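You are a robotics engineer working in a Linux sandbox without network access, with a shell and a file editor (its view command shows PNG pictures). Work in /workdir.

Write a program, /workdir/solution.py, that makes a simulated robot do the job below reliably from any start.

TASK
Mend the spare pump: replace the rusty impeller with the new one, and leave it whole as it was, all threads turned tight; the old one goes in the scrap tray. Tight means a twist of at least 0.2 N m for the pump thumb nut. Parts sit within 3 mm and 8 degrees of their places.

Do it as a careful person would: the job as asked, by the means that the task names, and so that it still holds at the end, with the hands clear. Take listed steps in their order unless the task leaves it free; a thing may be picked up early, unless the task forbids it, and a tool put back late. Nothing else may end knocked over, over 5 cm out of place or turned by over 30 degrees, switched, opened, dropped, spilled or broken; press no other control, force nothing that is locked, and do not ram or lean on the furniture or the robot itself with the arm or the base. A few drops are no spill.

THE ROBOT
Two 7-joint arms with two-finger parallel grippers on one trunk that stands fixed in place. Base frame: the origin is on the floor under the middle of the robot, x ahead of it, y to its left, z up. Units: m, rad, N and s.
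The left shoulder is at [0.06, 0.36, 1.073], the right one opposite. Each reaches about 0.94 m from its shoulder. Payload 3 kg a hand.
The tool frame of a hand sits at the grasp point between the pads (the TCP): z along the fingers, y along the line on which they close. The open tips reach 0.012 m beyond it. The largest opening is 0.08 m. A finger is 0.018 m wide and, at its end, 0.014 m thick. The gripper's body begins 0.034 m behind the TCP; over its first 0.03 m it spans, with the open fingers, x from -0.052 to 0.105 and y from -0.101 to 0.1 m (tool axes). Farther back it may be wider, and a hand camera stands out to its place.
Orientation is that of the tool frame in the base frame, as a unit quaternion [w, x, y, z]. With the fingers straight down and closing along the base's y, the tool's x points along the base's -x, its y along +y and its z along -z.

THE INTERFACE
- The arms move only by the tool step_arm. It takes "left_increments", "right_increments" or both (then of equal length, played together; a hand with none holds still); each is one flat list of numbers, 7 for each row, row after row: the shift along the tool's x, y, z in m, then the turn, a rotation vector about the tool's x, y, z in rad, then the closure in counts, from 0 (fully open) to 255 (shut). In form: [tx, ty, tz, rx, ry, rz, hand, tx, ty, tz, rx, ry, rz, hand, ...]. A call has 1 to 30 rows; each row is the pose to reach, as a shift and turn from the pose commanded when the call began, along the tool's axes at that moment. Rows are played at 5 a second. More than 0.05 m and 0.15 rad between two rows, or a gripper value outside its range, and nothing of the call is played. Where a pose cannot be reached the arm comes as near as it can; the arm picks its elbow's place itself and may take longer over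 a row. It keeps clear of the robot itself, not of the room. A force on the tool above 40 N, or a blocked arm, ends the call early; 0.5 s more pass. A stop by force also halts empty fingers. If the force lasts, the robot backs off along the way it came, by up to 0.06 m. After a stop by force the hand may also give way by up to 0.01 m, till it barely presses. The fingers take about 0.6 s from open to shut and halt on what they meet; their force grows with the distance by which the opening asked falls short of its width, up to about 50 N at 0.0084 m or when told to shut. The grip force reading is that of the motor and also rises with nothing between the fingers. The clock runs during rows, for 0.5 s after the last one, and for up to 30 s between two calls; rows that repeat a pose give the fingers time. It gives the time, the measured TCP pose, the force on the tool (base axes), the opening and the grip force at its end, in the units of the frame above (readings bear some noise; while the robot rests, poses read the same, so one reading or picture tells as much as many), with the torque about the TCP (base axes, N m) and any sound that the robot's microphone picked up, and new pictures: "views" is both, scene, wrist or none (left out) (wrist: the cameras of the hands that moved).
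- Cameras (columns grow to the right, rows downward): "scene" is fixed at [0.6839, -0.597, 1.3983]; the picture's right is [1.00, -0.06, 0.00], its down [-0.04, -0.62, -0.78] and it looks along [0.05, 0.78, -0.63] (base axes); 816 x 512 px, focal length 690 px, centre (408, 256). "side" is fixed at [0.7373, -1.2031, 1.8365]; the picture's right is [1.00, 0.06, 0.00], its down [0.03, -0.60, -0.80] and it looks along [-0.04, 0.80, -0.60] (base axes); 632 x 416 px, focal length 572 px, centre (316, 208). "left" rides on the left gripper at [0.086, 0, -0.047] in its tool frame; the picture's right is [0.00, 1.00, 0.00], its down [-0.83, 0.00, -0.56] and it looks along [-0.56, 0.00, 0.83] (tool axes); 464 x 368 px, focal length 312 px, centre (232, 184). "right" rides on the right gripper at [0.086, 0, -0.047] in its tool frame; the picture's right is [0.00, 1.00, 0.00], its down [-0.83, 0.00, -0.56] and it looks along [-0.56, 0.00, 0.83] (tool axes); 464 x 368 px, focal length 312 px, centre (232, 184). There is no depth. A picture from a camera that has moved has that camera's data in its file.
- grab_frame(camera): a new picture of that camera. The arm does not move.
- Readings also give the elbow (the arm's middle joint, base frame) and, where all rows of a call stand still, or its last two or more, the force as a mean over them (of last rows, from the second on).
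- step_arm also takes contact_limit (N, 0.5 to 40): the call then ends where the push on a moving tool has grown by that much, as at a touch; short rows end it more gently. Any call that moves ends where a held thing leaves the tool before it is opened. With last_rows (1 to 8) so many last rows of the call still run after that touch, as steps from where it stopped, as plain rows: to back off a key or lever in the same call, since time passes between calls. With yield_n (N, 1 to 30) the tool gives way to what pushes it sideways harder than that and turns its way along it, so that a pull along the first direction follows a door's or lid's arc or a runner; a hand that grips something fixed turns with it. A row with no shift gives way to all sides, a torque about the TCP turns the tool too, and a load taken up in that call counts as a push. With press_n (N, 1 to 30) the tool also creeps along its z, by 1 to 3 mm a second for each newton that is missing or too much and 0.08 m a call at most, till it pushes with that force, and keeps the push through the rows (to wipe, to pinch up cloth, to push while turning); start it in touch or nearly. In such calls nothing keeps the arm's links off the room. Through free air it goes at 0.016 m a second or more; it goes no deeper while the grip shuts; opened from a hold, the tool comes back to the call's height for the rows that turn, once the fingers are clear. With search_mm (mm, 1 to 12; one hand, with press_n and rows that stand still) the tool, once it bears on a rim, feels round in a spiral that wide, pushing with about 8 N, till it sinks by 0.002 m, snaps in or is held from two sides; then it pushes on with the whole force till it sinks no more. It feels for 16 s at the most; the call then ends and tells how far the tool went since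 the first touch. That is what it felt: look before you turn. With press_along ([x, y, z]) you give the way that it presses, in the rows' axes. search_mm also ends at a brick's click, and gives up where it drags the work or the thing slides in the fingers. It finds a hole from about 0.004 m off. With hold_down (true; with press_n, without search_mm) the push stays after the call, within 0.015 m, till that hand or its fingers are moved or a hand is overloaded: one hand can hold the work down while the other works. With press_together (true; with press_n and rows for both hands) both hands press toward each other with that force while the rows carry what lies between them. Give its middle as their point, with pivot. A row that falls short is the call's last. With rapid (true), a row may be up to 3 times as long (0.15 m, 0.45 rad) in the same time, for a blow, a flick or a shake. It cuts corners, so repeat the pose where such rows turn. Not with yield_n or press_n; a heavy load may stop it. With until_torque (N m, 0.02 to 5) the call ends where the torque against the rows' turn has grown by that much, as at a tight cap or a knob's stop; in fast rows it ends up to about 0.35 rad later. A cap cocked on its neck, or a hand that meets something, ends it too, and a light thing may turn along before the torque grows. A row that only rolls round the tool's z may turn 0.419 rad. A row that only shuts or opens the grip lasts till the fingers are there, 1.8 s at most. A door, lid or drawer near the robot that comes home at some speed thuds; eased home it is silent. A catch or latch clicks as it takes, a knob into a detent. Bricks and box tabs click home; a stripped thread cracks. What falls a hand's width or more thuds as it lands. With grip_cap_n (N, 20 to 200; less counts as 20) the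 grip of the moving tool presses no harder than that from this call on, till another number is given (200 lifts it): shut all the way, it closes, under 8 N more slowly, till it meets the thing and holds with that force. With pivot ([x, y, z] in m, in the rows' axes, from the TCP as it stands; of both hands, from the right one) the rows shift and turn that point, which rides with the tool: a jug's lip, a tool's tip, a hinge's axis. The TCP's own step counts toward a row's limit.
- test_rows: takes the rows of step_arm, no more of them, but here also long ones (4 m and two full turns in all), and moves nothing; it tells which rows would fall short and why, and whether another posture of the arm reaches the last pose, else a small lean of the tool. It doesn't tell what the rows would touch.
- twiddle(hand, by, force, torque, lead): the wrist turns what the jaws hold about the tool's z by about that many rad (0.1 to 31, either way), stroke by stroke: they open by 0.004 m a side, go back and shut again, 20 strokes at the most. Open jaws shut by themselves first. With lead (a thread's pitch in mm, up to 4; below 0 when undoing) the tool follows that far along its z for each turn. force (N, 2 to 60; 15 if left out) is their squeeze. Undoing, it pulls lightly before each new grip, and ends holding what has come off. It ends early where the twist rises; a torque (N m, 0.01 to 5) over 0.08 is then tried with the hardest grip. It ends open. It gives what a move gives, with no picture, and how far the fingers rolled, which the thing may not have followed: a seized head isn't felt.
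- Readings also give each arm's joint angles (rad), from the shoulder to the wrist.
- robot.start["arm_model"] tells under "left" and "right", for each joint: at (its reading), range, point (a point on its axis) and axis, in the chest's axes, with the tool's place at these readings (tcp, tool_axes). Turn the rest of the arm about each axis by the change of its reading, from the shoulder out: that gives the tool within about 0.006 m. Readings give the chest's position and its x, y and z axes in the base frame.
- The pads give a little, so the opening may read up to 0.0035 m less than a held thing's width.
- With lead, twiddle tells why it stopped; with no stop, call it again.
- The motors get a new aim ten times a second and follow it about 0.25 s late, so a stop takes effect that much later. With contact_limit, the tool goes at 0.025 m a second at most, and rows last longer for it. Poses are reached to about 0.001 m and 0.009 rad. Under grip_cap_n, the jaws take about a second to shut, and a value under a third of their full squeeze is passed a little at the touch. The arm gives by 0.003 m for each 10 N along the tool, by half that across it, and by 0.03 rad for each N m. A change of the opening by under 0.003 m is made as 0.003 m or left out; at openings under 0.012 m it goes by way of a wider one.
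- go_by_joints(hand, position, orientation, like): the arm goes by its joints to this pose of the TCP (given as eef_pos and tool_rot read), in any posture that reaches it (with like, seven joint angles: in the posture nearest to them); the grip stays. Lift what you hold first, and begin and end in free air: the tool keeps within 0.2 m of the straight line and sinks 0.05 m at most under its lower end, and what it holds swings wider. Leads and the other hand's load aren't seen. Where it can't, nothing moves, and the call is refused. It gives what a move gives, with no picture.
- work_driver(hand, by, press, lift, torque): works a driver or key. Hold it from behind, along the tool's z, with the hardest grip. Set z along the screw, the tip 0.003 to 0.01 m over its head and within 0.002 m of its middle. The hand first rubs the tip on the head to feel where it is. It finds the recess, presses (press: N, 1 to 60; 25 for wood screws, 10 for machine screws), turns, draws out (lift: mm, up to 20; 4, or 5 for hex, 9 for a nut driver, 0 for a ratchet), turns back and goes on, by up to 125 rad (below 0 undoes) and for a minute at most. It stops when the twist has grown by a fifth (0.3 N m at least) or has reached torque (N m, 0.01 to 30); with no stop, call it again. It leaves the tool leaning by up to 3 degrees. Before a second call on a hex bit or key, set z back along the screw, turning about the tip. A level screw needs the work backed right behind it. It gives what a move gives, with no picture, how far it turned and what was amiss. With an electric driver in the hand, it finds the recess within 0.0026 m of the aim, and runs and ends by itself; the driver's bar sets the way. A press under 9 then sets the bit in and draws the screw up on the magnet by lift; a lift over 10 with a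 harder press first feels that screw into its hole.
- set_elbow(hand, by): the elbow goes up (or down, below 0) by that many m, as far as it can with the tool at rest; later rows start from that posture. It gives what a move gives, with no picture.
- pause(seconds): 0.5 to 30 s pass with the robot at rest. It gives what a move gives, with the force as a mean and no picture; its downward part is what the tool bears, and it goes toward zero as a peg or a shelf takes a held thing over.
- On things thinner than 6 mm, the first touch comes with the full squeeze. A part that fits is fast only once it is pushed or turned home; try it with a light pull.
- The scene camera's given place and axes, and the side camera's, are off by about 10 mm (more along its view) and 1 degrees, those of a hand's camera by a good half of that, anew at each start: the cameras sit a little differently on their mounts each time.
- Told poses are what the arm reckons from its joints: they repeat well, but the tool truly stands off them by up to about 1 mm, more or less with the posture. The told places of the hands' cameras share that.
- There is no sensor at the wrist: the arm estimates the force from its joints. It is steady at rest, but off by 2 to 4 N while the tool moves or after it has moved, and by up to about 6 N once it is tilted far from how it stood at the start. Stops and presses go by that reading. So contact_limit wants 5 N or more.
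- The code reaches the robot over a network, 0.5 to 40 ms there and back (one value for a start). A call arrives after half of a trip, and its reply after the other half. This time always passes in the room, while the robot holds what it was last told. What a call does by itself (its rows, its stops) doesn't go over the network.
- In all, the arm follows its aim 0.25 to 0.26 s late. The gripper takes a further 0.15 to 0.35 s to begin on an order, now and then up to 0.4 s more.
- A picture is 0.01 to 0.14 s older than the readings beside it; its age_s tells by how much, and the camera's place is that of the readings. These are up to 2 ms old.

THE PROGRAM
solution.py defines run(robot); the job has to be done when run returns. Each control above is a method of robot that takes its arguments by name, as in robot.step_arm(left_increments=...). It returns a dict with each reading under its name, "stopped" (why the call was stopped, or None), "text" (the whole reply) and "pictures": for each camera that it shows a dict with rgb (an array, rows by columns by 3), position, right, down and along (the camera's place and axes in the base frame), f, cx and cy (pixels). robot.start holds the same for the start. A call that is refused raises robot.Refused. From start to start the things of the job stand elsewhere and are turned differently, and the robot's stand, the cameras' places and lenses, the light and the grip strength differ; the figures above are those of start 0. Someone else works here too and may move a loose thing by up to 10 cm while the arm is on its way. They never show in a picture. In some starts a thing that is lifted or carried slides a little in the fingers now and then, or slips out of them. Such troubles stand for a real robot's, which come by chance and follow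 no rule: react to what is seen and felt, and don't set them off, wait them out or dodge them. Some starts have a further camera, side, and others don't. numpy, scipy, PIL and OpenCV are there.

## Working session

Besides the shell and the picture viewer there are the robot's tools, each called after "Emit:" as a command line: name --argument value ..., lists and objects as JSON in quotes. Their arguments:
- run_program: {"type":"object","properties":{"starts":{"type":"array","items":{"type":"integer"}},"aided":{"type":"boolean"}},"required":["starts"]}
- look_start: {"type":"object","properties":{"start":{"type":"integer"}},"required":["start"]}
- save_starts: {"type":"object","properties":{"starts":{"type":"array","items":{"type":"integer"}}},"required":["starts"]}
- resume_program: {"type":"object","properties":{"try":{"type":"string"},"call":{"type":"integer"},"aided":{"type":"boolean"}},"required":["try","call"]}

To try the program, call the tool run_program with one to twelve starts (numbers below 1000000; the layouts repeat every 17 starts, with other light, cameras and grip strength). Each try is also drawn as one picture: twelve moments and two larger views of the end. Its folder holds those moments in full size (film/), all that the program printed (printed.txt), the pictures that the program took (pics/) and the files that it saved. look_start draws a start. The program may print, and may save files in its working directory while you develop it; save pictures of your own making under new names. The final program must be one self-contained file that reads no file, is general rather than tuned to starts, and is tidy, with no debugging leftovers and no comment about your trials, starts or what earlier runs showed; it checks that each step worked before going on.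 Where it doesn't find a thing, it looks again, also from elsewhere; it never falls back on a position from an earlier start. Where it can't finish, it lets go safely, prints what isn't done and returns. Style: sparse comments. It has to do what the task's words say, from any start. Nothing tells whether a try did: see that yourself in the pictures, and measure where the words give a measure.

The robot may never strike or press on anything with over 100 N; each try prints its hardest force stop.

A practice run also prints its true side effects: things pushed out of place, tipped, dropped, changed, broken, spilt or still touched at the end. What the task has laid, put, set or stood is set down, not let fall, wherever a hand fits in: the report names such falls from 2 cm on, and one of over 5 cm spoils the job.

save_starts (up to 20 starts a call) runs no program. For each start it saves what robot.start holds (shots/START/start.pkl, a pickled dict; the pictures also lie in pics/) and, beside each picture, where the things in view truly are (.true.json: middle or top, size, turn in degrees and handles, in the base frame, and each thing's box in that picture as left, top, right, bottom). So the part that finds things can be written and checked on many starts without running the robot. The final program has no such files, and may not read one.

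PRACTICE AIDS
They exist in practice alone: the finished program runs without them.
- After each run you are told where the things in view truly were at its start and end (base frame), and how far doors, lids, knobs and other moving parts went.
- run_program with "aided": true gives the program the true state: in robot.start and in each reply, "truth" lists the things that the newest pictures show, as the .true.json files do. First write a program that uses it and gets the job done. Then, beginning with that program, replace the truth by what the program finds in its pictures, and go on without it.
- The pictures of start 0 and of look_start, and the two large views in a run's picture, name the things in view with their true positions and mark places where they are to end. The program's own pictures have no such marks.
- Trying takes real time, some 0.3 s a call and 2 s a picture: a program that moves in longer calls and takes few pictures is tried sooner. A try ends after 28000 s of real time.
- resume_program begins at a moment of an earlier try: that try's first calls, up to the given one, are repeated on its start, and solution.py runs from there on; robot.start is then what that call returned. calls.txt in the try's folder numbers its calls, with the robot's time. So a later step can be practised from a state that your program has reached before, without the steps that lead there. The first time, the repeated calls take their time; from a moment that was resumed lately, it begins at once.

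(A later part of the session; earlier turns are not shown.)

```bash
cd /workdir && wc -l src/*.py && cat src/a_view.py
```

```text
  214 src/a_view.py
  138 src/b_parts.py
  112 src/c_arm.py
  123 src/d_bench.py
  583 src/e_job.py
  120 src/z_dev.py
 1290 total
"""Replace the rusty impeller of the spare pump with the new one."""
from collections import namedtuple
from contextlib import suppress
from functools import partial
from itertools import chain

import cv2
import numpy as np
from scipy import ndimage
from scipy.optimize import least_squares
from scipy.spatial.transform import Rotation as Rot

PI = np.pi
UP = np.array([0.0, 0.0, 1.0])
USUAL_BENCH_HEIGHT = 0.74
PITCH = 0.00125
THREAD = 0.0076


class Trouble(Exception):
    """A step cannot be finished."""


class Lost(Trouble):
    """The held thing has left the fingers."""


class Misfit(Trouble):
    """The held thing does not go into its place."""


def wrap(angle, period=2 * PI):
    return (angle + period / 2) % period - period / 2


def about_z(angle):
    c, s = np.cos(angle), np.sin(angle)
    return np.array([[c, -s, 0.0], [s, c, 0.0], [0.0, 0.0, 1.0]])


def heading(angle):
    return np.array([np.cos(angle), np.sin(angle), 0.0])


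def at(point, z):
    return np.array([point[0], point[1], z])


def apart(a, b):
    return np.hypot(a[0] - b[0], a[1] - b[1])


def ramp(value, low, high):
    return np.clip((value - low) / (high - low), 0, 1)


def ring(radius, z, count=36, middle=(0.0, 0.0)):
    a = np.arange(count) * 2 * PI / count
    return np.c_[middle[0] + radius * np.cos(a), middle[1] + radius * np.sin(a), np.full(count, z)]


def line(a, b, count):
    return np.linspace(a, b, count)


class Camera:
    """A camera's offset on its mount and its colour cast, both learnt from pictures."""

    def __init__(self):
        self.mount = np.zeros(6)
        self.cast = None


class View:
    def __init__(self, picture, camera):
        self.camera = camera
        self.f = picture["f"]
        self.centre = np.array([picture["cx"], picture["cy"]]) - 0.5
        self.told_place = np.array(picture["position"], float)
        self.told_axes = np.array([picture[k] for k in ("right", "down", "along")], float).T
        self.aim(camera.mount)
        rgb = cv2.GaussianBlur(np.asarray(picture["rgb"], np.float32), (0, 0), 0.7)
        log = np.log(rgb + 8)
        red, blue = log[..., 0] - log[..., 1], log[..., 2] - log[..., 1]
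        cast = camera.cast
        if cast is None:
            cast, share = self.bench_tint(red, blue, rgb[..., 1])
            if share > 0.15:
                camera.cast = cast
        red, blue = red - cast[0], blue - cast[1]
        light = log.mean(axis=2)
        glare = ramp(-blue, 0.17, 0.27) * ramp(light, 5.0, 5.25)
        brass = np.maximum(ramp(red - blue, 0.4, 0.8) * ramp(-blue - 0.9 * red, -0.06, 0.14), glare)
        green = ramp(-red, 0.02, 0.06) * ramp(red, -0.3, -0.22) * ramp(-blue, 0.02, 0.06) * ramp(blue, -0.3, -0.22)
        plain = ramp(red, -0.07, -0.03) * ramp(-abs(red - blue), -0.4, -0.3) * (1 - glare)
        self.maps = {
            "light": light,
            "green": green,
            "other": 1 - green,
            "brass": brass,
            "plain": plain,
            "pale": plain * ramp(light, 4.2, 4.5),
            "blue": ramp(blue - red, 0.2, 0.4) * ramp(blue, 0.08, 0.2),
            "red": ramp(red, 0.6, 0.85) * ramp(blue, -0.4, -0.25),
            "rust": ramp(red, 0.18, 0.32) * ramp(red + blue, -0.1, 0.05) * ramp(-red, -0.9, -0.7),
            "colour": np.sqrt(rgb),
        }

    @staticmethod
    def bench_tint(red, blue, green):
        """How far the bench's colour is from its plain green, and how much of the picture it fills."""
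        likely = (red + blue < -0.12) & (red < 0.02) & (red > -0.45) & (blue < 0.1) & (blue > -0.4) & (green > 50) & (green < 240)
        if likely.mean() < 0.02:
            return np.zeros(2, np.float32), 0.0
        counts, r, b = np.histogram2d(red[likely], blue[likely], 60, [[-0.5, 0.1], [-0.45, 0.15]])
        i, j = np.unravel_index(ndimage.gaussian_filter(counts, 1.5).argmax(), counts.shape)
        share = np.mean(np.hypot(red - r[i] - 0.005, blue - b[j] - 0.005) < 0.05)
        return np.float32([r[i] + 0.105, b[j] + 0.115]), share

    def aim(self, mount):
        self.place = self.told_place + self.told_axes @ mount[:3]
        self.axes = self.told_axes @ Rot.from_rotvec(mount[3:]).as_matrix()

    def project(self, points):
        local = (points - self.place) @ self.axes
        return self.centre + self.f * local[..., :2] / np.maximum(local[..., 2:], 1e-3)

    def sample(self, kind, pixels, outside=np.nan):
        image = self.maps[kind]
        grid = np.clip(pixels, -9, 9999).astype(np.float32).reshape(len(pixels), -1, 2)
        values = cv2.remap(image, grid, None, cv2.INTER_LINEAR, borderValue=(outside,) * 4)
        return values.reshape(pixels.shape[:-1] + image.shape[2:])

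    def share(self, kind, points):
        return float(self.sample(kind, self.project(points), 0.0).mean())


class Edge:
    """A model edge: `kind` lies inside it (outside with sign -1); kind None is a thin dark line.

    The points run anticlockwise, or are a cloud whose outline is meant.
    """

    def __init__(self, points, kind, sign=1, outline=False, weight=1.0):
        self.points, self.kind, self.sign, self.outline, self.weight = points, kind, sign, outline, weight

    def trace(self, view, place, axes):
        pixels = view.project(place + self.points @ axes.T)
        if self.outline:
            normals = ring(1, 0, 40)[:, :2]
            outer = (pixels @ normals.T).argmax(axis=0)
            return self.points[outer], pixels[outer], normals
        along = np.gradient(pixels, axis=0)
        along /= np.linalg.norm(along, axis=1, keepdims=True) + 1e-9
        return self.points, pixels, along[:, ::-1] * [-1, 1]

    def response(self, view, pixels, normals, reach):
        steps = np.arange(-2 * reach - 4, 2 * reach + 5) / 2
        lines = pixels[:, None] + steps[:, None] * normals[:, None]
        if self.kind is None:
            light = view.sample("light", lines)
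            strength = 6 * (np.minimum(light[:, :-8], light[:, 8:]) - light[:, 4:-4])
        else:
            colour = view.sample("colour", lines)
            strength = np.linalg.norm(colour[:, 5:-3] - colour[:, 3:-5], axis=2)
            if self.sign:
                inner = view.sample(self.kind, lines)
                strength *= ramp(self.sign * (inner[:, :-8] - inner[:, 8:]), 0, 0.1 if self.kind == "light" else 0.4)
        return steps[4:-4], np.nan_to_num(strength).clip(0)

    def match(self, view, place, axes, reach):
        """Model points, the edge pixels found for them, the edge normals and a weight for each."""
        points, pixels, normals = self.trace(view, place, axes)
        steps, strength = self.response(view, pixels, normals, reach)
        left, mid, right = strength[:, :-2], strength[:, 1:-1], strength[:, 2:]
        appeal = np.tanh(mid) * np.exp(-(steps[1:-1] / reach) ** 2) * ((mid >= left) & (mid > right))
        rows, best = np.arange(len(points)), appeal.argmax(axis=1)
        left, mid, right = left[rows, best], mid[rows, best], right[rows, best]
        shift = steps[best + 1] + 0.25 * (right - left) / np.maximum(2 * mid - left - right, 1e-6)
        weight = ramp(mid, 0.15, 0.6) * (appeal[rows, best] > 0)
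        return points, pixels + np.clip(shift, -reach, reach)[:, None] * normals, normals, weight * self.weight


def match_all(view, edges, place, axes, reach):
    return [np.concatenate(column) for column in zip(*(e.match(view, place, axes, reach) for e in edges))]


def misses(view, matches, place, axes):
    points, pixels, normals, _ = matches
    return ((view.project(place + points @ axes.T) - pixels) * normals).sum(axis=1)


def agreement(view, matches, place, axes):
    return float(np.mean((matches[3] > 0.1) & (abs(misses(view, matches, place, axes)) < 1.0)))


def scan(view, marks, middle, span, cell, yaws=(0.0,)):
    """Score a pattern of colour marks at every place of a grid; gives places, scores and yaws."""
    n = int(span / cell)
    pad = int(max(np.hypot(*m[1][:, :2].T).max() for m in marks) / cell) + 1
    steps = np.arange(-n - pad, n + pad + 1) * cell
    grid = middle + np.stack(np.meshgrid(steps, steps, [0.0], indexing="ij"), axis=-1)[:, :, 0]
    layers = [weight * view.sample(kind, view.project(grid + UP * points[0, 2]), 0.25) for kind, points, weight in marks]
    scores = np.zeros((len(yaws), 2 * n + 1, 2 * n + 1), np.float32)
    for score, yaw in zip(scores, yaws):
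        for layer, (_, points, _) in zip(layers, marks):
            cells = np.rint(points @ about_z(yaw).T / cell).astype(int) + pad
            score += sum(layer[i:i + 2 * n + 1, j:j + 2 * n + 1] for i, j, _ in cells) / len(cells)
    return grid[pad:-pad, pad:-pad].reshape(-1, 3), scores.max(axis=0).ravel(), np.asarray(yaws)[scores.argmax(axis=0).ravel()]


def best_of(places, scores, yaws):
    k = scores.argmax()
    return places[k], float(scores[k]), float(yaws[k])
```

```bash
cd /workdir && cat src/b_parts.py src/c_arm.py
```

```text
def polygon(corners, count):
    return np.vstack([line(a, b, count + 2)[1:-1] for a, b in zip(corners, np.roll(corners, -1, axis=0))])


def rectangle(x0, x1, y0, y1, z, count):
    return polygon(np.array([[x0, y0, z], [x1, y0, z], [x1, y1, z], [x0, y1, z]]), count)


def rings(*sizes, count=90, middle=(0.0, 0.0)):
    return np.vstack([ring(radius, z, count, middle) for radius, z in sizes])


def vane(k, aside=0.0):
    radius = np.linspace(0.015, 0.031, 10)
    angle = k * PI / 3 + 1.1 * np.log(radius / 0.01287)
    across = angle + np.arctan(1.1) - PI / 2
    return np.c_[radius * np.cos(angle) + aside * np.cos(across), radius * np.sin(angle) + aside * np.sin(across), np.full(10, 0.0141)]


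def impeller_edges(colour):
    return ([Edge(rings((0.0328, 0.0005), (0.0328, 0.003), count=120), colour, outline=True),
             Edge(polygon(ring(0.0051, 0.036, 6) @ about_z(PI / 6).T, 5), colour, -1)]
            + [Edge(vane(k, side * 0.001)[::side], "light", weight=0.6) for k in range(6) for side in (1, -1)])


def impeller_marks(colour):
    return [(colour, rings((0.013, 0.006), (0.027, 0.006), count=16), 1.0), (colour, ring(0.042, 0.006, 24), -1.0)]


# A part's origin is the middle of its underside; the pump's lies on the bench under its shaft.
# The first `round` edges do not depend on the part's turn; `tiers` are the radii and heights of its bulk.
Shape = namedtuple("Shape", "marks edges round period tiers grip width seat")
STUDS = [0.058 * heading(a) for a in np.radians([330, 210, 90])]
STUD_TOP = 0.079
NUT_BODY = rings((0.0075, 0.0), (0.0134, 0.0063), (0.0134, 0.0138), (0.0124, 0.0148))
NUT = Shape(
    marks=[("brass", ring(0.009, 0.01, 12), 1.0), ("brass", ring(0.021, 0.01, 16), -1.0)],
    edges=[Edge(NUT_BODY, "brass", outline=True), Edge(ring(0.0041, 0.015, 20), "light", -1)],
    round=2, period=None, tiers=[(0.0135, 0.015)], grip=0.0155, width=0.026, seat=0.062)
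COVER = Shape(
    marks=[("plain", ring(0.015, 0.0395, 12), 0.5), ("plain", ring(0.015, 0.012, 12), 0.5),
           ("other", ring(0.034, 0.026, 16), -0.5), ("other", ring(0.075, 0.0, 16), -0.2)],
    edges=[Edge(ring(0.0118, 0.0395), "light", -1), Edge(rings((0.018, 0.01), (0.018, 0.0395)), "plain", outline=True)]
    + [Edge(ring(0.0042, 0.0101, 16, s), "light", -1) for s in STUDS] + [Edge(ring(0.0061, 0.0101, 16, s), "plain") for s in STUDS],
    round=2, period=2 * PI / 3, tiers=[(0.069, 0.01), (0.018, 0.04)], grip=0.03, width=0.0357, seat=0.052)
NEW = Shape(
    marks=impeller_marks("brass"), edges=impeller_edges("brass"),
    round=1, period=PI / 3, tiers=[(0.033, 0.015), (0.0095, 0.036)], grip=0.033, width=0.0184, seat=0.033)
RUSTY = NEW._replace(marks=impeller_marks("rust"), edges=impeller_edges("rust"))

TRAY_MARKS = [("red", rectangle(-0.061, 0.061, -0.051, 0.051, 0.028, 8), 0.7),
              ("red", rectangle(-0.04, 0.04, -0.03, 0.03, 0.015, 3), 0.3),
              ("red", rectangle(-0.071, 0.071, -0.061, 0.061, 0.028, 8), -0.3)]
PUMP_MARKS = [("brass", np.vstack([ring(0.007, 0.075, 3, s) for s in STUDS]), 0.3),
              ("brass", line([0.09, 0.03, 0.04], [0.105, 0.03, 0.04], 3), 0.1),
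              ("blue", ring(0.043, 0.045, 12), 0.25),
              ("plain", rectangle(-0.135, -0.075, -0.01, 0.025, 0.025, 2), 0.15),
              ("green", rectangle(-0.18, 0.14, -0.085, 0.095, 0.0, 5), 0.2),
              ("pale", rectangle(-0.18, 0.14, -0.085, 0.095, 0.0, 5), -0.2)]
THREE_NUTS = [("brass", np.vstack([ring(0.009, 0.077, 8, s) for s in STUDS]), 1.0),
              ("brass", np.vstack([ring(0.019, 0.074, 8, s) for s in STUDS]), -0.5)]
PUMP_EDGES = ([Edge(NUT_BODY + at(s, NUT.seat), "brass", outline=True) for s in STUDS]
              + [Edge(ring(0.0118, 0.0915), "light", -1), Edge(ring(0.018, 0.0915), "light"), Edge(ring(0.0414, 0.052, 60), None)])
# Plate, motor, outlet, housing and studs, each as x, y, half length, half width, corner radius and height.
PUMP_BLOCKS = ([(-0.039, -0.001, 0.109, 0.059, 0, 0.006), (-0.1, 0.01, 0.05, 0.023, 0, 0.056), (0.072, 0.03, 0.041, 0.014, 0, 0.056),
                (0, 0, 0, 0, 0.048, 0.052)] + [(*s[:2], 0, 0, *size) for s in STUDS for size in ((0.011, 0.052), (0.004, STUD_TOP))])


def fit(view, edges, place, axes, slack=(0.01, 0.01, 0, 0, 0, 0), reaches=(5, 3, 2), frame=np.eye(3)):
    """Shift and turn a model, each way about as far as its slack, till its edges lie on the picture's."""
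    slack = np.array(slack, float)
    free = slack > 0

    def pose(x):
        change = np.zeros(6)
        change[free] = x * slack[free]
        return place + frame @ change[:3], Rot.from_rotvec(frame @ change[3:]).as_matrix() @ axes

    x = np.zeros(free.sum())
    for reach in reaches:
        found = match_all(view, edges, *pose(x), reach)
        x = least_squares(lambda y: np.r_[misses(view, found, *pose(y)) * found[3], 0.5 * y], x, loss="cauchy", f_scale=reach / 4, ftol=1e-4).x
    return *pose(x), agreement(view, found, *pose(x))


def yaw_of(axes):
    return np.arctan2(axes[1, 0], axes[0, 0])


def best_yaw(view, edges, place, yaws):
    def strength(yaw):
        return sum(np.tanh(e.response(view, *e.trace(view, place, about_z(yaw))[1:], 1)[1].max(axis=1)).sum() for e in edges)

    return max(yaws, key=strength)


def fit_upright(view, shape, place, rise=0.0005):
    """The place, axes and fit quality of an upright part that stands about here."""
    slack = (0.01, 0.01, rise, 0, 0, 0)
    starts = place + np.vstack([[0, 0, 0], ring(0.004, 0, 4)])
    place, axes, quality = max((fit(view, shape.edges[:shape.round], p, np.eye(3), slack, (8, 4, 2)) for p in starts), key=lambda f: f[2])
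    if shape.period is None:
        return place, axes, quality
    yaw = best_yaw(view, shape.edges[shape.round:], place, np.arange(0, shape.period, 0.001 / shape.tiers[0][0]))
    return fit(view, shape.edges, place, about_z(yaw), (0.005, 0.005, rise, 0, 0, 0.1), (3, 2, 2))


def match_pump(view, origin, yaw):
    place, _, yaw = best_of(*scan(view, THREE_NUTS, origin, 0.03, 0.0015, yaw + np.radians(np.arange(-6, 7, 2))))
    place, axes, quality = max((fit(view, PUMP_EDGES, place + share * (view.place - place - 0.077 * UP), about_z(yaw), (0.02, 0.02, 0.02, 0, 0, 0.1), (6, 3, 2))
                                for share in (0, -0.06, 0.06)), key=lambda f: f[2])
    return match_all(view, PUMP_EDGES, place, axes, 2) if quality > 0.5 else None


def calibrate(sightings, origin, yaw):
    """Fit the camera's mount and the pump's place on the bench to several views of the closed pump."""
    views = [view for view, _ in sightings]
    found = [matches for _, matches in sightings]
    spread = np.array([0.005, 0.005, 0.01, 0.008, 0.008, 0.012, 0.1, 0.1, 0.5])

    def pump(x):
        change = x * spread
        for view in views:
            view.aim(change[:6])
        return origin + at(change[6:8], 0), about_z(yaw + change[8])

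    def residuals(x):
        pose = pump(x)
        return np.concatenate([misses(v, m, *pose) * m[3] for v, m in zip(views, found)] + [x])

    x = least_squares(residuals, np.zeros(9)).x
    for _ in range(2):
        x = least_squares(residuals, x, loss="soft_l1", f_scale=0.5).x
        found = [match_all(v, PUMP_EDGES, *pump(x), 2) for v in views]
    views[0].camera.mount = (x * spread)[:6]
    return pump(x)[0], yaw + x[8] * spread[8]


# The hand points down; `yaw` is the way its camera looks, and `lean` tips the fingers that way.
Pose = namedtuple("Pose", "place yaw lean")


def raised(pose, by):
    return pose._replace(place=pose.place + by * UP)


def tool_axes(yaw, lean):
    yaw, lean = np.broadcast_arrays(yaw, lean)
    c, s, upright, tipped = np.cos(yaw), np.sin(yaw), np.cos(lean), np.sin(lean)
    rows = [[-upright * c, -s, tipped * c], [-upright * s, c, tipped * s], [-tipped, 0 * c, -upright]]
    return np.moveaxis(np.array(rows), (0, 1), (-2, -1))


def along(poses, step, turn):
    """Evenly spaced poses on the way through the given ones, without the first."""
    table = np.array([[*p.place, p.yaw, p.lean] for p in poses])
    change = np.diff(table, axis=0)
    rows = np.r_[0, np.cumsum(np.maximum(np.linalg.norm(change[:, :3], axis=1) / step, np.hypot(*change[:, 3:].T) / turn) + 1e-9)]
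    even = np.linspace(0, rows[-1], int(rows[-1]) + 2)[1:]
    return [Pose(r[:3], r[3], r[4]) for r in np.array([np.interp(even, rows, column) for column in table.T]).T]


class Arm:
    def __init__(self, robot, name):
        self.robot, self.name, self.reply = robot, name, robot.start
        self.side = 1 if name == "left" else -1
        self.shoulder = np.array(robot.start["chest position"]) + [0.06, 0.36 * self.side, 0]
        self.rest = Pose(self.shoulder + [0.33, 0.12 * self.side, 0.05], 0.0, 0.0)
        self.camera = Camera()
        self.pump = None
        self.opening = 0.08
        self.ordered = self.place, self.axes
        self.pose = self.measured()

    @property
    def place(self):
        return np.array(self.reply[self.name + "_eef_pos"], float)

    @property
    def axes(self):
        return Rot.from_quat(np.roll(self.reply[self.name + "_tool_rot"], -1)).as_matrix()

    @property
    def width(self):
        return self.reply[self.name + "_gripper_width"]

    def bearing(self, place):
        return np.arctan2(place[..., 1] - self.shoulder[1], place[..., 0] - self.shoulder[0])

    def measured(self):
        axes = self.axes
        rough = self.bearing(self.place) + self.side * self.reply[self.name + "_joint angles"][6]
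        return Pose(self.place, rough + wrap(np.arctan2(-axes[0, 1], axes[1, 1]) - rough), np.arctan2(-axes[2, 0], -axes[2, 2]))

    def reaches(self, pose, spare=0.0):
        fingers = tool_axes(pose.yaw, pose.lean)[..., 2]
        wrist = pose.place - 0.207 * fingers - self.shoulder
        ahead = (wrist * fingers).sum(axis=-1)
        aside = np.sqrt((wrist ** 2).sum(axis=-1) - ahead ** 2) - 0.088
        roll = self.side * (pose.yaw - self.bearing(pose.place))
        return (np.hypot(ahead, aside) < 0.707 - spare) & (aside > 0.2) & (roll > -3.4) & (roll < 1.85)

    def play(self, steps, **options):
        """Play (pose, opening) rows, where no pose means standing still; tells why they were stopped."""
        for first in range(0, len(steps), 30):
            place, axes = origin, frame = self.ordered
            rows = []
            for pose, opening in steps[first:first + 30]:
                if pose is not None:
                    self.pose, place, axes = pose, pose.place, tool_axes(pose.yaw, pose.lean)
                rows += [*frame.T @ (place - origin), *Rot.from_matrix(frame.T @ axes).as_rotvec(), round(255 * (1 - opening / 0.08))]
                self.opening = opening
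            self.reply = self.robot.step_arm(**{self.name + "_increments": [round(float(v), 7) for v in rows]}, **options)
            stopped = self.reply["stopped"]
            self.ordered = place, axes
            if stopped and "row's line" in stopped:
                way = place - origin
                place = origin + way * np.clip((self.place - origin) @ way / (way @ way + 1e-12), 0, 1)
                self.ordered, self.pose = (place, axes), self.pose._replace(place=place)
            elif stopped or "press_n" in options:
                self.ordered, self.pose = (self.place, self.axes), self.measured()
            if stopped:
                return stopped
        return None

    def move(self, pose, step=0.02, turn=0.14, **options):
        return self.play([(p, self.opening) for p in along([self.pose, pose], step, turn)], **options)

    def trim(self):
        """In free air, take up most of the gap between the pose asked for and the pose reached."""
        place, axes = self.ordered
        twist = Rot.from_matrix(self.axes @ axes.T).as_rotvec()
        self.ordered = place + 0.7 * (self.place - place), Rot.from_rotvec(0.5 * twist).as_matrix() @ axes

    def fingers(self, opening, **options):
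        self.play([(None, opening)], **options)

    def lower(self, pose, beyond):
        """Go down gently to the pose, and a little beyond, till the hand bears; tells how far above the pose it is."""
        for _ in range(3):
            before = self.place[2]
            stopped = self.move(raised(pose, -beyond), 0.003, contact_limit=6)
            if not stopped or self.place[2] < pose.place[2] + 0.0015 or self.place[2] > before - 0.001:
                break
        return self.place[2] - pose.place[2]

    def look(self):
        return View(self.robot.grab_frame(camera=self.name)["pictures"][self.name], self.camera)
```

```bash
cd /workdir && cat src/d_bench.py src/z_dev.py build.py
```

```text
HAND_BODY = np.array([[x, y, z] for x in (-0.04, -0.02, 0, 0.02, 0.04) for y in np.linspace(-0.101, 0.101, 13) for z in (-0.034,)]
                     + [[x, y, -0.034] for x in (-0.052, 0.06, 0.082, 0.105) for y in (-0.03, -0.01, 0.01, 0.03)]
                     + [[0.125, y, -0.06] for y in (-0.03, 0.03)])
YAWS = np.radians(np.arange(-270, 271, 7.5))
LEANS = (0.0, 0.08, 0.16, 0.24, 0.32, -0.15, -0.3, -0.5)
CELL = 0.01
GRID = np.stack(np.meshgrid(np.arange(-0.5, 0.5, CELL), np.arange(-0.4, 0.3, CELL), [0.0], indexing="ij"), axis=-1)[:, :, 0]


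def finger_points(opening):
    return np.array([[x, side * (opening / 2 + out), z] for x in (-0.009, 0.009) for side in (1, -1)
                     for out, z in ((0, 0.012), (0.014, 0.012), (0.02, -0.011), (0.026, -0.034))])


def carried(points, pose):
    return np.asarray(pose.place)[..., None, :] + points @ np.swapaxes(tool_axes(pose.yaw, pose.lean), -1, -2)


class Part:
    def __init__(self, name, shape, home=(0.0, 0.0), fitted=True):
        self.name, self.shape, self.fitted = name, shape, fitted
        self.home = at(home, shape.seat)
        self.place, self.axes = None, np.eye(3)


class Bench:
    """Where things stand, and where the hand has room."""

    def __init__(self, parts):
        self.parts = parts
        self.origin = self.yaw = self.tray = self.leaflet = None
        self.bare = np.zeros(GRID.shape[:2], bool)
        self.taken = []

    def spot(self, local):
        return self.origin + np.asarray(local) @ about_z(self.yaw).T

    def local(self, place):
        return (place - self.origin) @ about_z(self.yaw)

    def set_pump(self, origin, yaw):
        self.origin, self.yaw = origin, yaw
        for part in self.parts:
            if part.fitted:
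                part.place, part.axes = self.spot(part.home), about_z(yaw)

    def chart(self, view):
        self.bare |= view.sample("green", view.project(self.spot(GRID)), 0.0) > 0.6

    def find_leaflet(self, view):
        """The leaflet leans back from a line behind the pump."""
        ys = np.arange(0.07, 0.3, 0.003)
        strip = np.stack(np.meshgrid(np.linspace(-0.15, 0.15, 31), ys, [0.0]), axis=-1)[:, :, 0]
        pixels = view.project(self.spot(strip))
        pale, green = (view.sample(kind, pixels, 0.0).mean(axis=1) for kind in ("pale", "green"))
        self.leaflet = ys[np.argmin(np.cumsum(pale - 0.5 * green - 0.05))]

    def blocks(self, skip):
        floor = self.origin[2]
        blocks = [(*self.spot([x, y, 0])[:2], self.yaw, *size, floor + top) for x, y, *size, top in PUMP_BLOCKS]
        if self.tray:
            for x, y, *size in ((0.063, 0, 0, 0.053), (-0.063, 0, 0, 0.053), (0, 0.053, 0.063, 0), (0, -0.053, 0.063, 0)):
                blocks.append((*(self.tray[0] + about_z(self.tray[1]) @ [x, y, 0])[:2], self.tray[1], *size, 0.003, floor + 0.03))
        for part in self.parts:
            if part is not skip and part.place is not None:
                blocks += [(*part.place[:2], 0, 0, 0, radius, part.place[2] + top) for radius, top in part.shape.tiers]
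        return blocks

    def gaps(self, points, skip=None, over=0.0):
        """How far each point is from the things that stand more than `over` high on the bench."""
        x, y, z = np.moveaxis(points, -1, 0)
        height = z - self.origin[2]
        gaps = np.maximum(0.9 * ((self.leaflet or 0.08) - self.local(points)[..., 1]) + 0.44 * height, height - 0.28)
        for bx, by, yaw, length, width, radius, top in self.blocks(skip):
            if top > self.origin[2] + over:
                c, s = np.cos(yaw), np.sin(yaw)
                flat = np.hypot((abs(c * (x - bx) + s * (y - by)) - length).clip(0), (abs(c * (y - by) - s * (x - bx)) - width).clip(0)) - radius
                gaps = np.minimum(gaps, np.hypot(flat.clip(0), (z - top).clip(0)))
        return gaps

    def room(self, pose, part, fingers=True):
        """The hand's clearance while it takes or leaves the part in these poses."""
        body = carried(HAND_BODY, pose)
        room = np.minimum(self.gaps(body, part), body[..., 2] - self.origin[2]).min(axis=-1)
        if fingers:
            room = np.minimum(room, 0.003 + self.gaps(carried(finger_points(part.shape.width + 0.012), pose), part, 0.008).min(axis=-1))
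        return room

    def effort(self, arm, pose, part, fingers=True):
        room = self.room(pose, part, fingers)
        effort = 0.1 * abs(pose.yaw - arm.bearing(pose.place)) + 40 * (0.02 - room).clip(0) + 2 * abs(pose.lean)
        return np.where(arm.reaches(pose) & (room > 0.004), effort + 0.1 * ~arm.reaches(pose, 0.01), np.inf)

    def free_spots(self, part, keep=None):
        """Bare places on the bench, each with how much it lacks of the room that the part would like."""
        places = self.spot(GRID)
        gaps = self.gaps(places, part)
        if self.tray:
            gaps = np.minimum(gaps, np.linalg.norm(places - self.tray[0], axis=-1) - 0.06)
        explained = (gaps < 0.035) & ndimage.binary_closing(self.bare | (gaps <= 0), iterations=3)
        edge = ndimage.distance_transform_edt(np.pad(ndimage.median_filter(self.bare | explained, 3), 1))[1:-1, 1:-1] * CELL
        for place, size in self.taken + ([keep] if keep else []):
            gaps = np.minimum(gaps, np.linalg.norm(places - place, axis=-1) - size)
        radius = part.shape.tiers[0][0]
        lack = (max(radius + 0.015, 0.05) - gaps).clip(0) + (0.09 - edge).clip(0)
        usable = (gaps > radius + 0.008) & (edge > 0.04)
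        return places[usable], lack[usable]

    def way(self, start, goal, points, held):
        """Poses from start to goal that pass over whatever stands between."""
        poses = [start] + along([start, goal], 0.012, 0.1)
        places, yaws, leans = (np.array(column) for column in zip(*poses))
        for _ in range(70):
            tight = self.gaps(carried(points, Pose(places, yaws, leans)), held).min(axis=1) < 0.016
            if not tight.any():
                break
            places[ndimage.binary_dilation(tight), 2] += 0.006
        for i in range(len(places)):
            for j in range(i + 2, len(places)):
                places[i:j + 1, 2] = np.maximum(places[i:j + 1, 2], np.linspace(places[i, 2], places[j, 2], j - i + 1))
        return [Pose(*p) for p in zip(places, yaws, leans)]


# ---- development hooks ----
import pickle as _pk, time as _tm, base64 as _b64, zlib as _zl, traceback as _tb
np.set_printoptions(suppress=True, linewidth=250, precision=4)
_RESUME = None
_STOP = None
_real_run = run


class _Spy:
    def __init__(s, robot):
        s.r, s.start, s.Refused, s.n, s.last, s.job = robot, robot.start, robot.Refused, 0, robot.start, None
        s.f = open("log.txt", "w"); s.truth = robot.start.get("truth") or []; s.cpu = _tm.process_time()
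    def log(s, *a): print(*a, file=s.f, flush=True)
    def __getattr__(s, name):
        def call(**k):
            cpu = _tm.process_time() - s.cpu
            r = getattr(s.r, name)(**k); s.n += 1
            s.truth = r.get("truth") or []
            hand = "left" if "left_increments" in k or k.get("hand") == "left" else "right"
            if name == "grab_frame": s.log(f"  {s.n} pic {k['camera']}")
            else:
                rows = np.array(k.pop(hand + "_increments", [0] * 7)).reshape(-1, 7); k.pop("rapid", 0); k.pop("right_increments", 0)
                arm = [a for a in s.job.arms if a.name == hand][0]; p = np.array(r[hand + "_eef_pos"])
                extra = {a: b for a, b in r.items() if not a.startswith(("left", "right", "chest", "time", "text", "stop", "truth", "pictures"))}
                first = r["text"].split("\n")[0]
                s.log(f"  {s.n} t{r['time_s']} {hand[0]} {name[:4]} n{len(rows)}", *[f"{a}={b}" for a, b in k.items() if a != "press_along"], p, "e", ((p - arm.pose.place) * 1000).round(1), f"y{np.degrees(arm.pose.yaw):.0f} l{arm.pose.lean:.2f} F", r[hand + "_ft_force"], "w", r[hand + "_gripper_width"], f"cpu{cpu:.1f}" if cpu > .5 else "", s.near(p), extra or "", (r["stopped"] or "").split(";")[0][8:] or (first if "short" in first else ""))
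                s.last = r
            s.cpu = _tm.process_time()
            return r
        return call
    def origin(s, t):
        c = np.array(t["centre"]); n = t["name"]
        if "cover" in n: return c - about_z(np.radians(t["yaw"])) @ [0, .0107, .02]
        return c - UP * (.0075 if "nut" in n else .018)
    def near(s, p, key=None):
        part = s.job.held
        key = key or (part and part.name.replace("thumb ", "").split()[0])
        c = [t for t in s.truth if key and key in t["name"] and "centre" in t]
        if not c: return ""
        t = min(c, key=lambda t: np.linalg.norm(s.origin(t) - p))
        return f"T{((s.origin(t) - p) * 1000).round(1)} y{t['yaw']} t{t['tilt']}"


def _trace(name):
    f = getattr(Job, name)
    def g(self, *a, **k):
        spy = self.robot; part = next((x for x in a if isinstance(x, Part)), self.held)
        quiet = name in ("see", "between_fingers", "check_hold", "grip")
        if not quiet: spy.log(">", name, part.name if part else "")
        before = self.hold
        try: r = f(self, *a, **k)
        except Trouble as e:
            if not hasattr(e, "seen"): e.seen = 1; spy.log("!", name, repr(e)); print("!", spy.n, name, repr(e))
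            raise
        if name == "see": spy.log("= see", part.name, r, part.place, f"y{np.degrees(yaw_of(part.axes)):.1f} t{np.degrees(np.arccos(min(1, part.axes[2, 2]))):.0f}", part.place is not None and spy.near(part.place, part.name.replace("thumb ", "").split()[0]), _Q[-1:])
        elif name == "measure_pump": spy.log("= pump", self.arm.name, self.arm.pump, "mount", self.arm.camera.mount.round(6).tolist(), "cast", self.arm.camera.cast)
        elif name == "check_hold":
            spy.log("= hold", (self.hold[0] * 1000).round(1), f"lean{self.level_lean():.3f}", _Q[-5:], "SLID" if self.hold is not before else "")
            if self.hold is not before: print("slid", spy.n, part.name, ((self.hold[0] - before[0]) * 1000).round(1))
        elif isinstance(r, (bool, np.bool_)):
            spy.log("=", name, r, _Q[-1:])
            if not r: print("no:", spy.n, name, part and part.name)
        return r
    setattr(Job, name, g)


_Q = []
_fit = fit
def fit(view, edges, place, *a, **k):
    r = _fit(view, edges, place, *a, **k); _Q.append((round(r[2], 2), ((r[0] - place) * 1000).round(1).tolist())); del _Q[:-9]
    return r


for _n in ("find_pump measure_pump find_tray see find grip check_hold pick_up between_fingers set_down put_aside lift_out insert is_seated seat scrap is_scrapped unscrew screw_on travel right_up hand_over inspect").split():
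    if hasattr(Job, _n) and _n != "travel": _trace(_n)
_init, _steps = Job.__init__, Job.steps


def _state(job):
    return _pk.dumps(dict(
        arms=[{**{k: v for k, v in vars(a).items() if k in ("pump", "opening", "ordered")}, "camera": vars(a.camera), "pose": tuple(a.pose)} for a in job.arms],
        parts=[{k: v for k, v in vars(p).items() if k != "shape"} for p in job.bench.parts],
        bench={k: v for k, v in vars(job.bench).items() if k != "parts"}, arm=job.arms.index(job.arm), spot=job.cover_spot, n=job.robot.n))


def _new_init(self, robot):
    robot.job = self
    if _RESUME: robot.start = {**robot.start, "pictures": {"scene": 0, "side": 0}}
    _init(self, robot)
    if _RESUME:
        d = _pk.loads(_zl.decompress(_b64.b64decode(_RESUME[1])))
        for a, v in zip(self.arms, d["arms"]): vars(a.camera).update(v.pop("camera")); a.pose = Pose(*v.pop("pose")); vars(a).update(v)
        for p, v in zip(self.bench.parts, d["parts"]): vars(p).update(v)
        vars(self.bench).update(d["bench"]); self.arm = self.arms[d["arm"]]; self.cover_spot = d["spot"]; robot.n = d["n"]


def _new_steps(self):
    def wrapped(k, name, f):
        def g():
            if _STOP is not None and k >= _STOP: raise SystemExit
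            if k: self.robot.pause(seconds=0.5)
            self.robot.log("#### step", k, name, "call", self.robot.n); open(f"state{k}.pkl", "wb").write(_state(self))
            if "_EXPERIMENT" in globals(): _EXPERIMENT(self, k)
            f()
        return f"{k}", g
    return [wrapped(k, *s) for k, s in enumerate(_steps(self))][_RESUME[0] if _RESUME else 0:]


Job.__init__, Job.steps = _new_init, _new_steps
_print = print
def print(*a, **k):
    if a and a[0] == "Done:": k["end"] = " "; a = a[1:]
    _print(*a, **k)


def run(robot):
    try: _real_run(_Spy(robot))
    except SystemExit: pass
import sys,glob,base64,zlib,re
# build.py [final] [resume=FOLDER:STEP] [stop=K] [exp=FILE]
o=dict(a.split('=') if '=' in a else (a,1) for a in sys.argv[1:])
s=''.join(open(f).read() for f in sorted(glob.glob('src/[a-y]_*.py')))
if 'final' not in o:
    d=open('src/z_dev.py').read()
    if 'resume' in o:
        f,k=o['resume'].split(':')
        d=d.replace('_RESUME = None',f"_RESUME = {k}, {base64.b64encode(zlib.compress(open(f'runs/{f}/state{k}.pkl','rb').read()))!r}")
        print([l for l in open(f'runs/{f}/log.txt') if l.startswith(f'#### step {k} ')])
    if 'stop' in o: d=d.replace('_STOP = None',f"_STOP = {o['stop']}")
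    s+=d+(open(o['exp']).read() if 'exp' in o else '')
open('solution.py','w').write(s); compile(s,'s','exec'); print(s.count('\n'),'lines')
```

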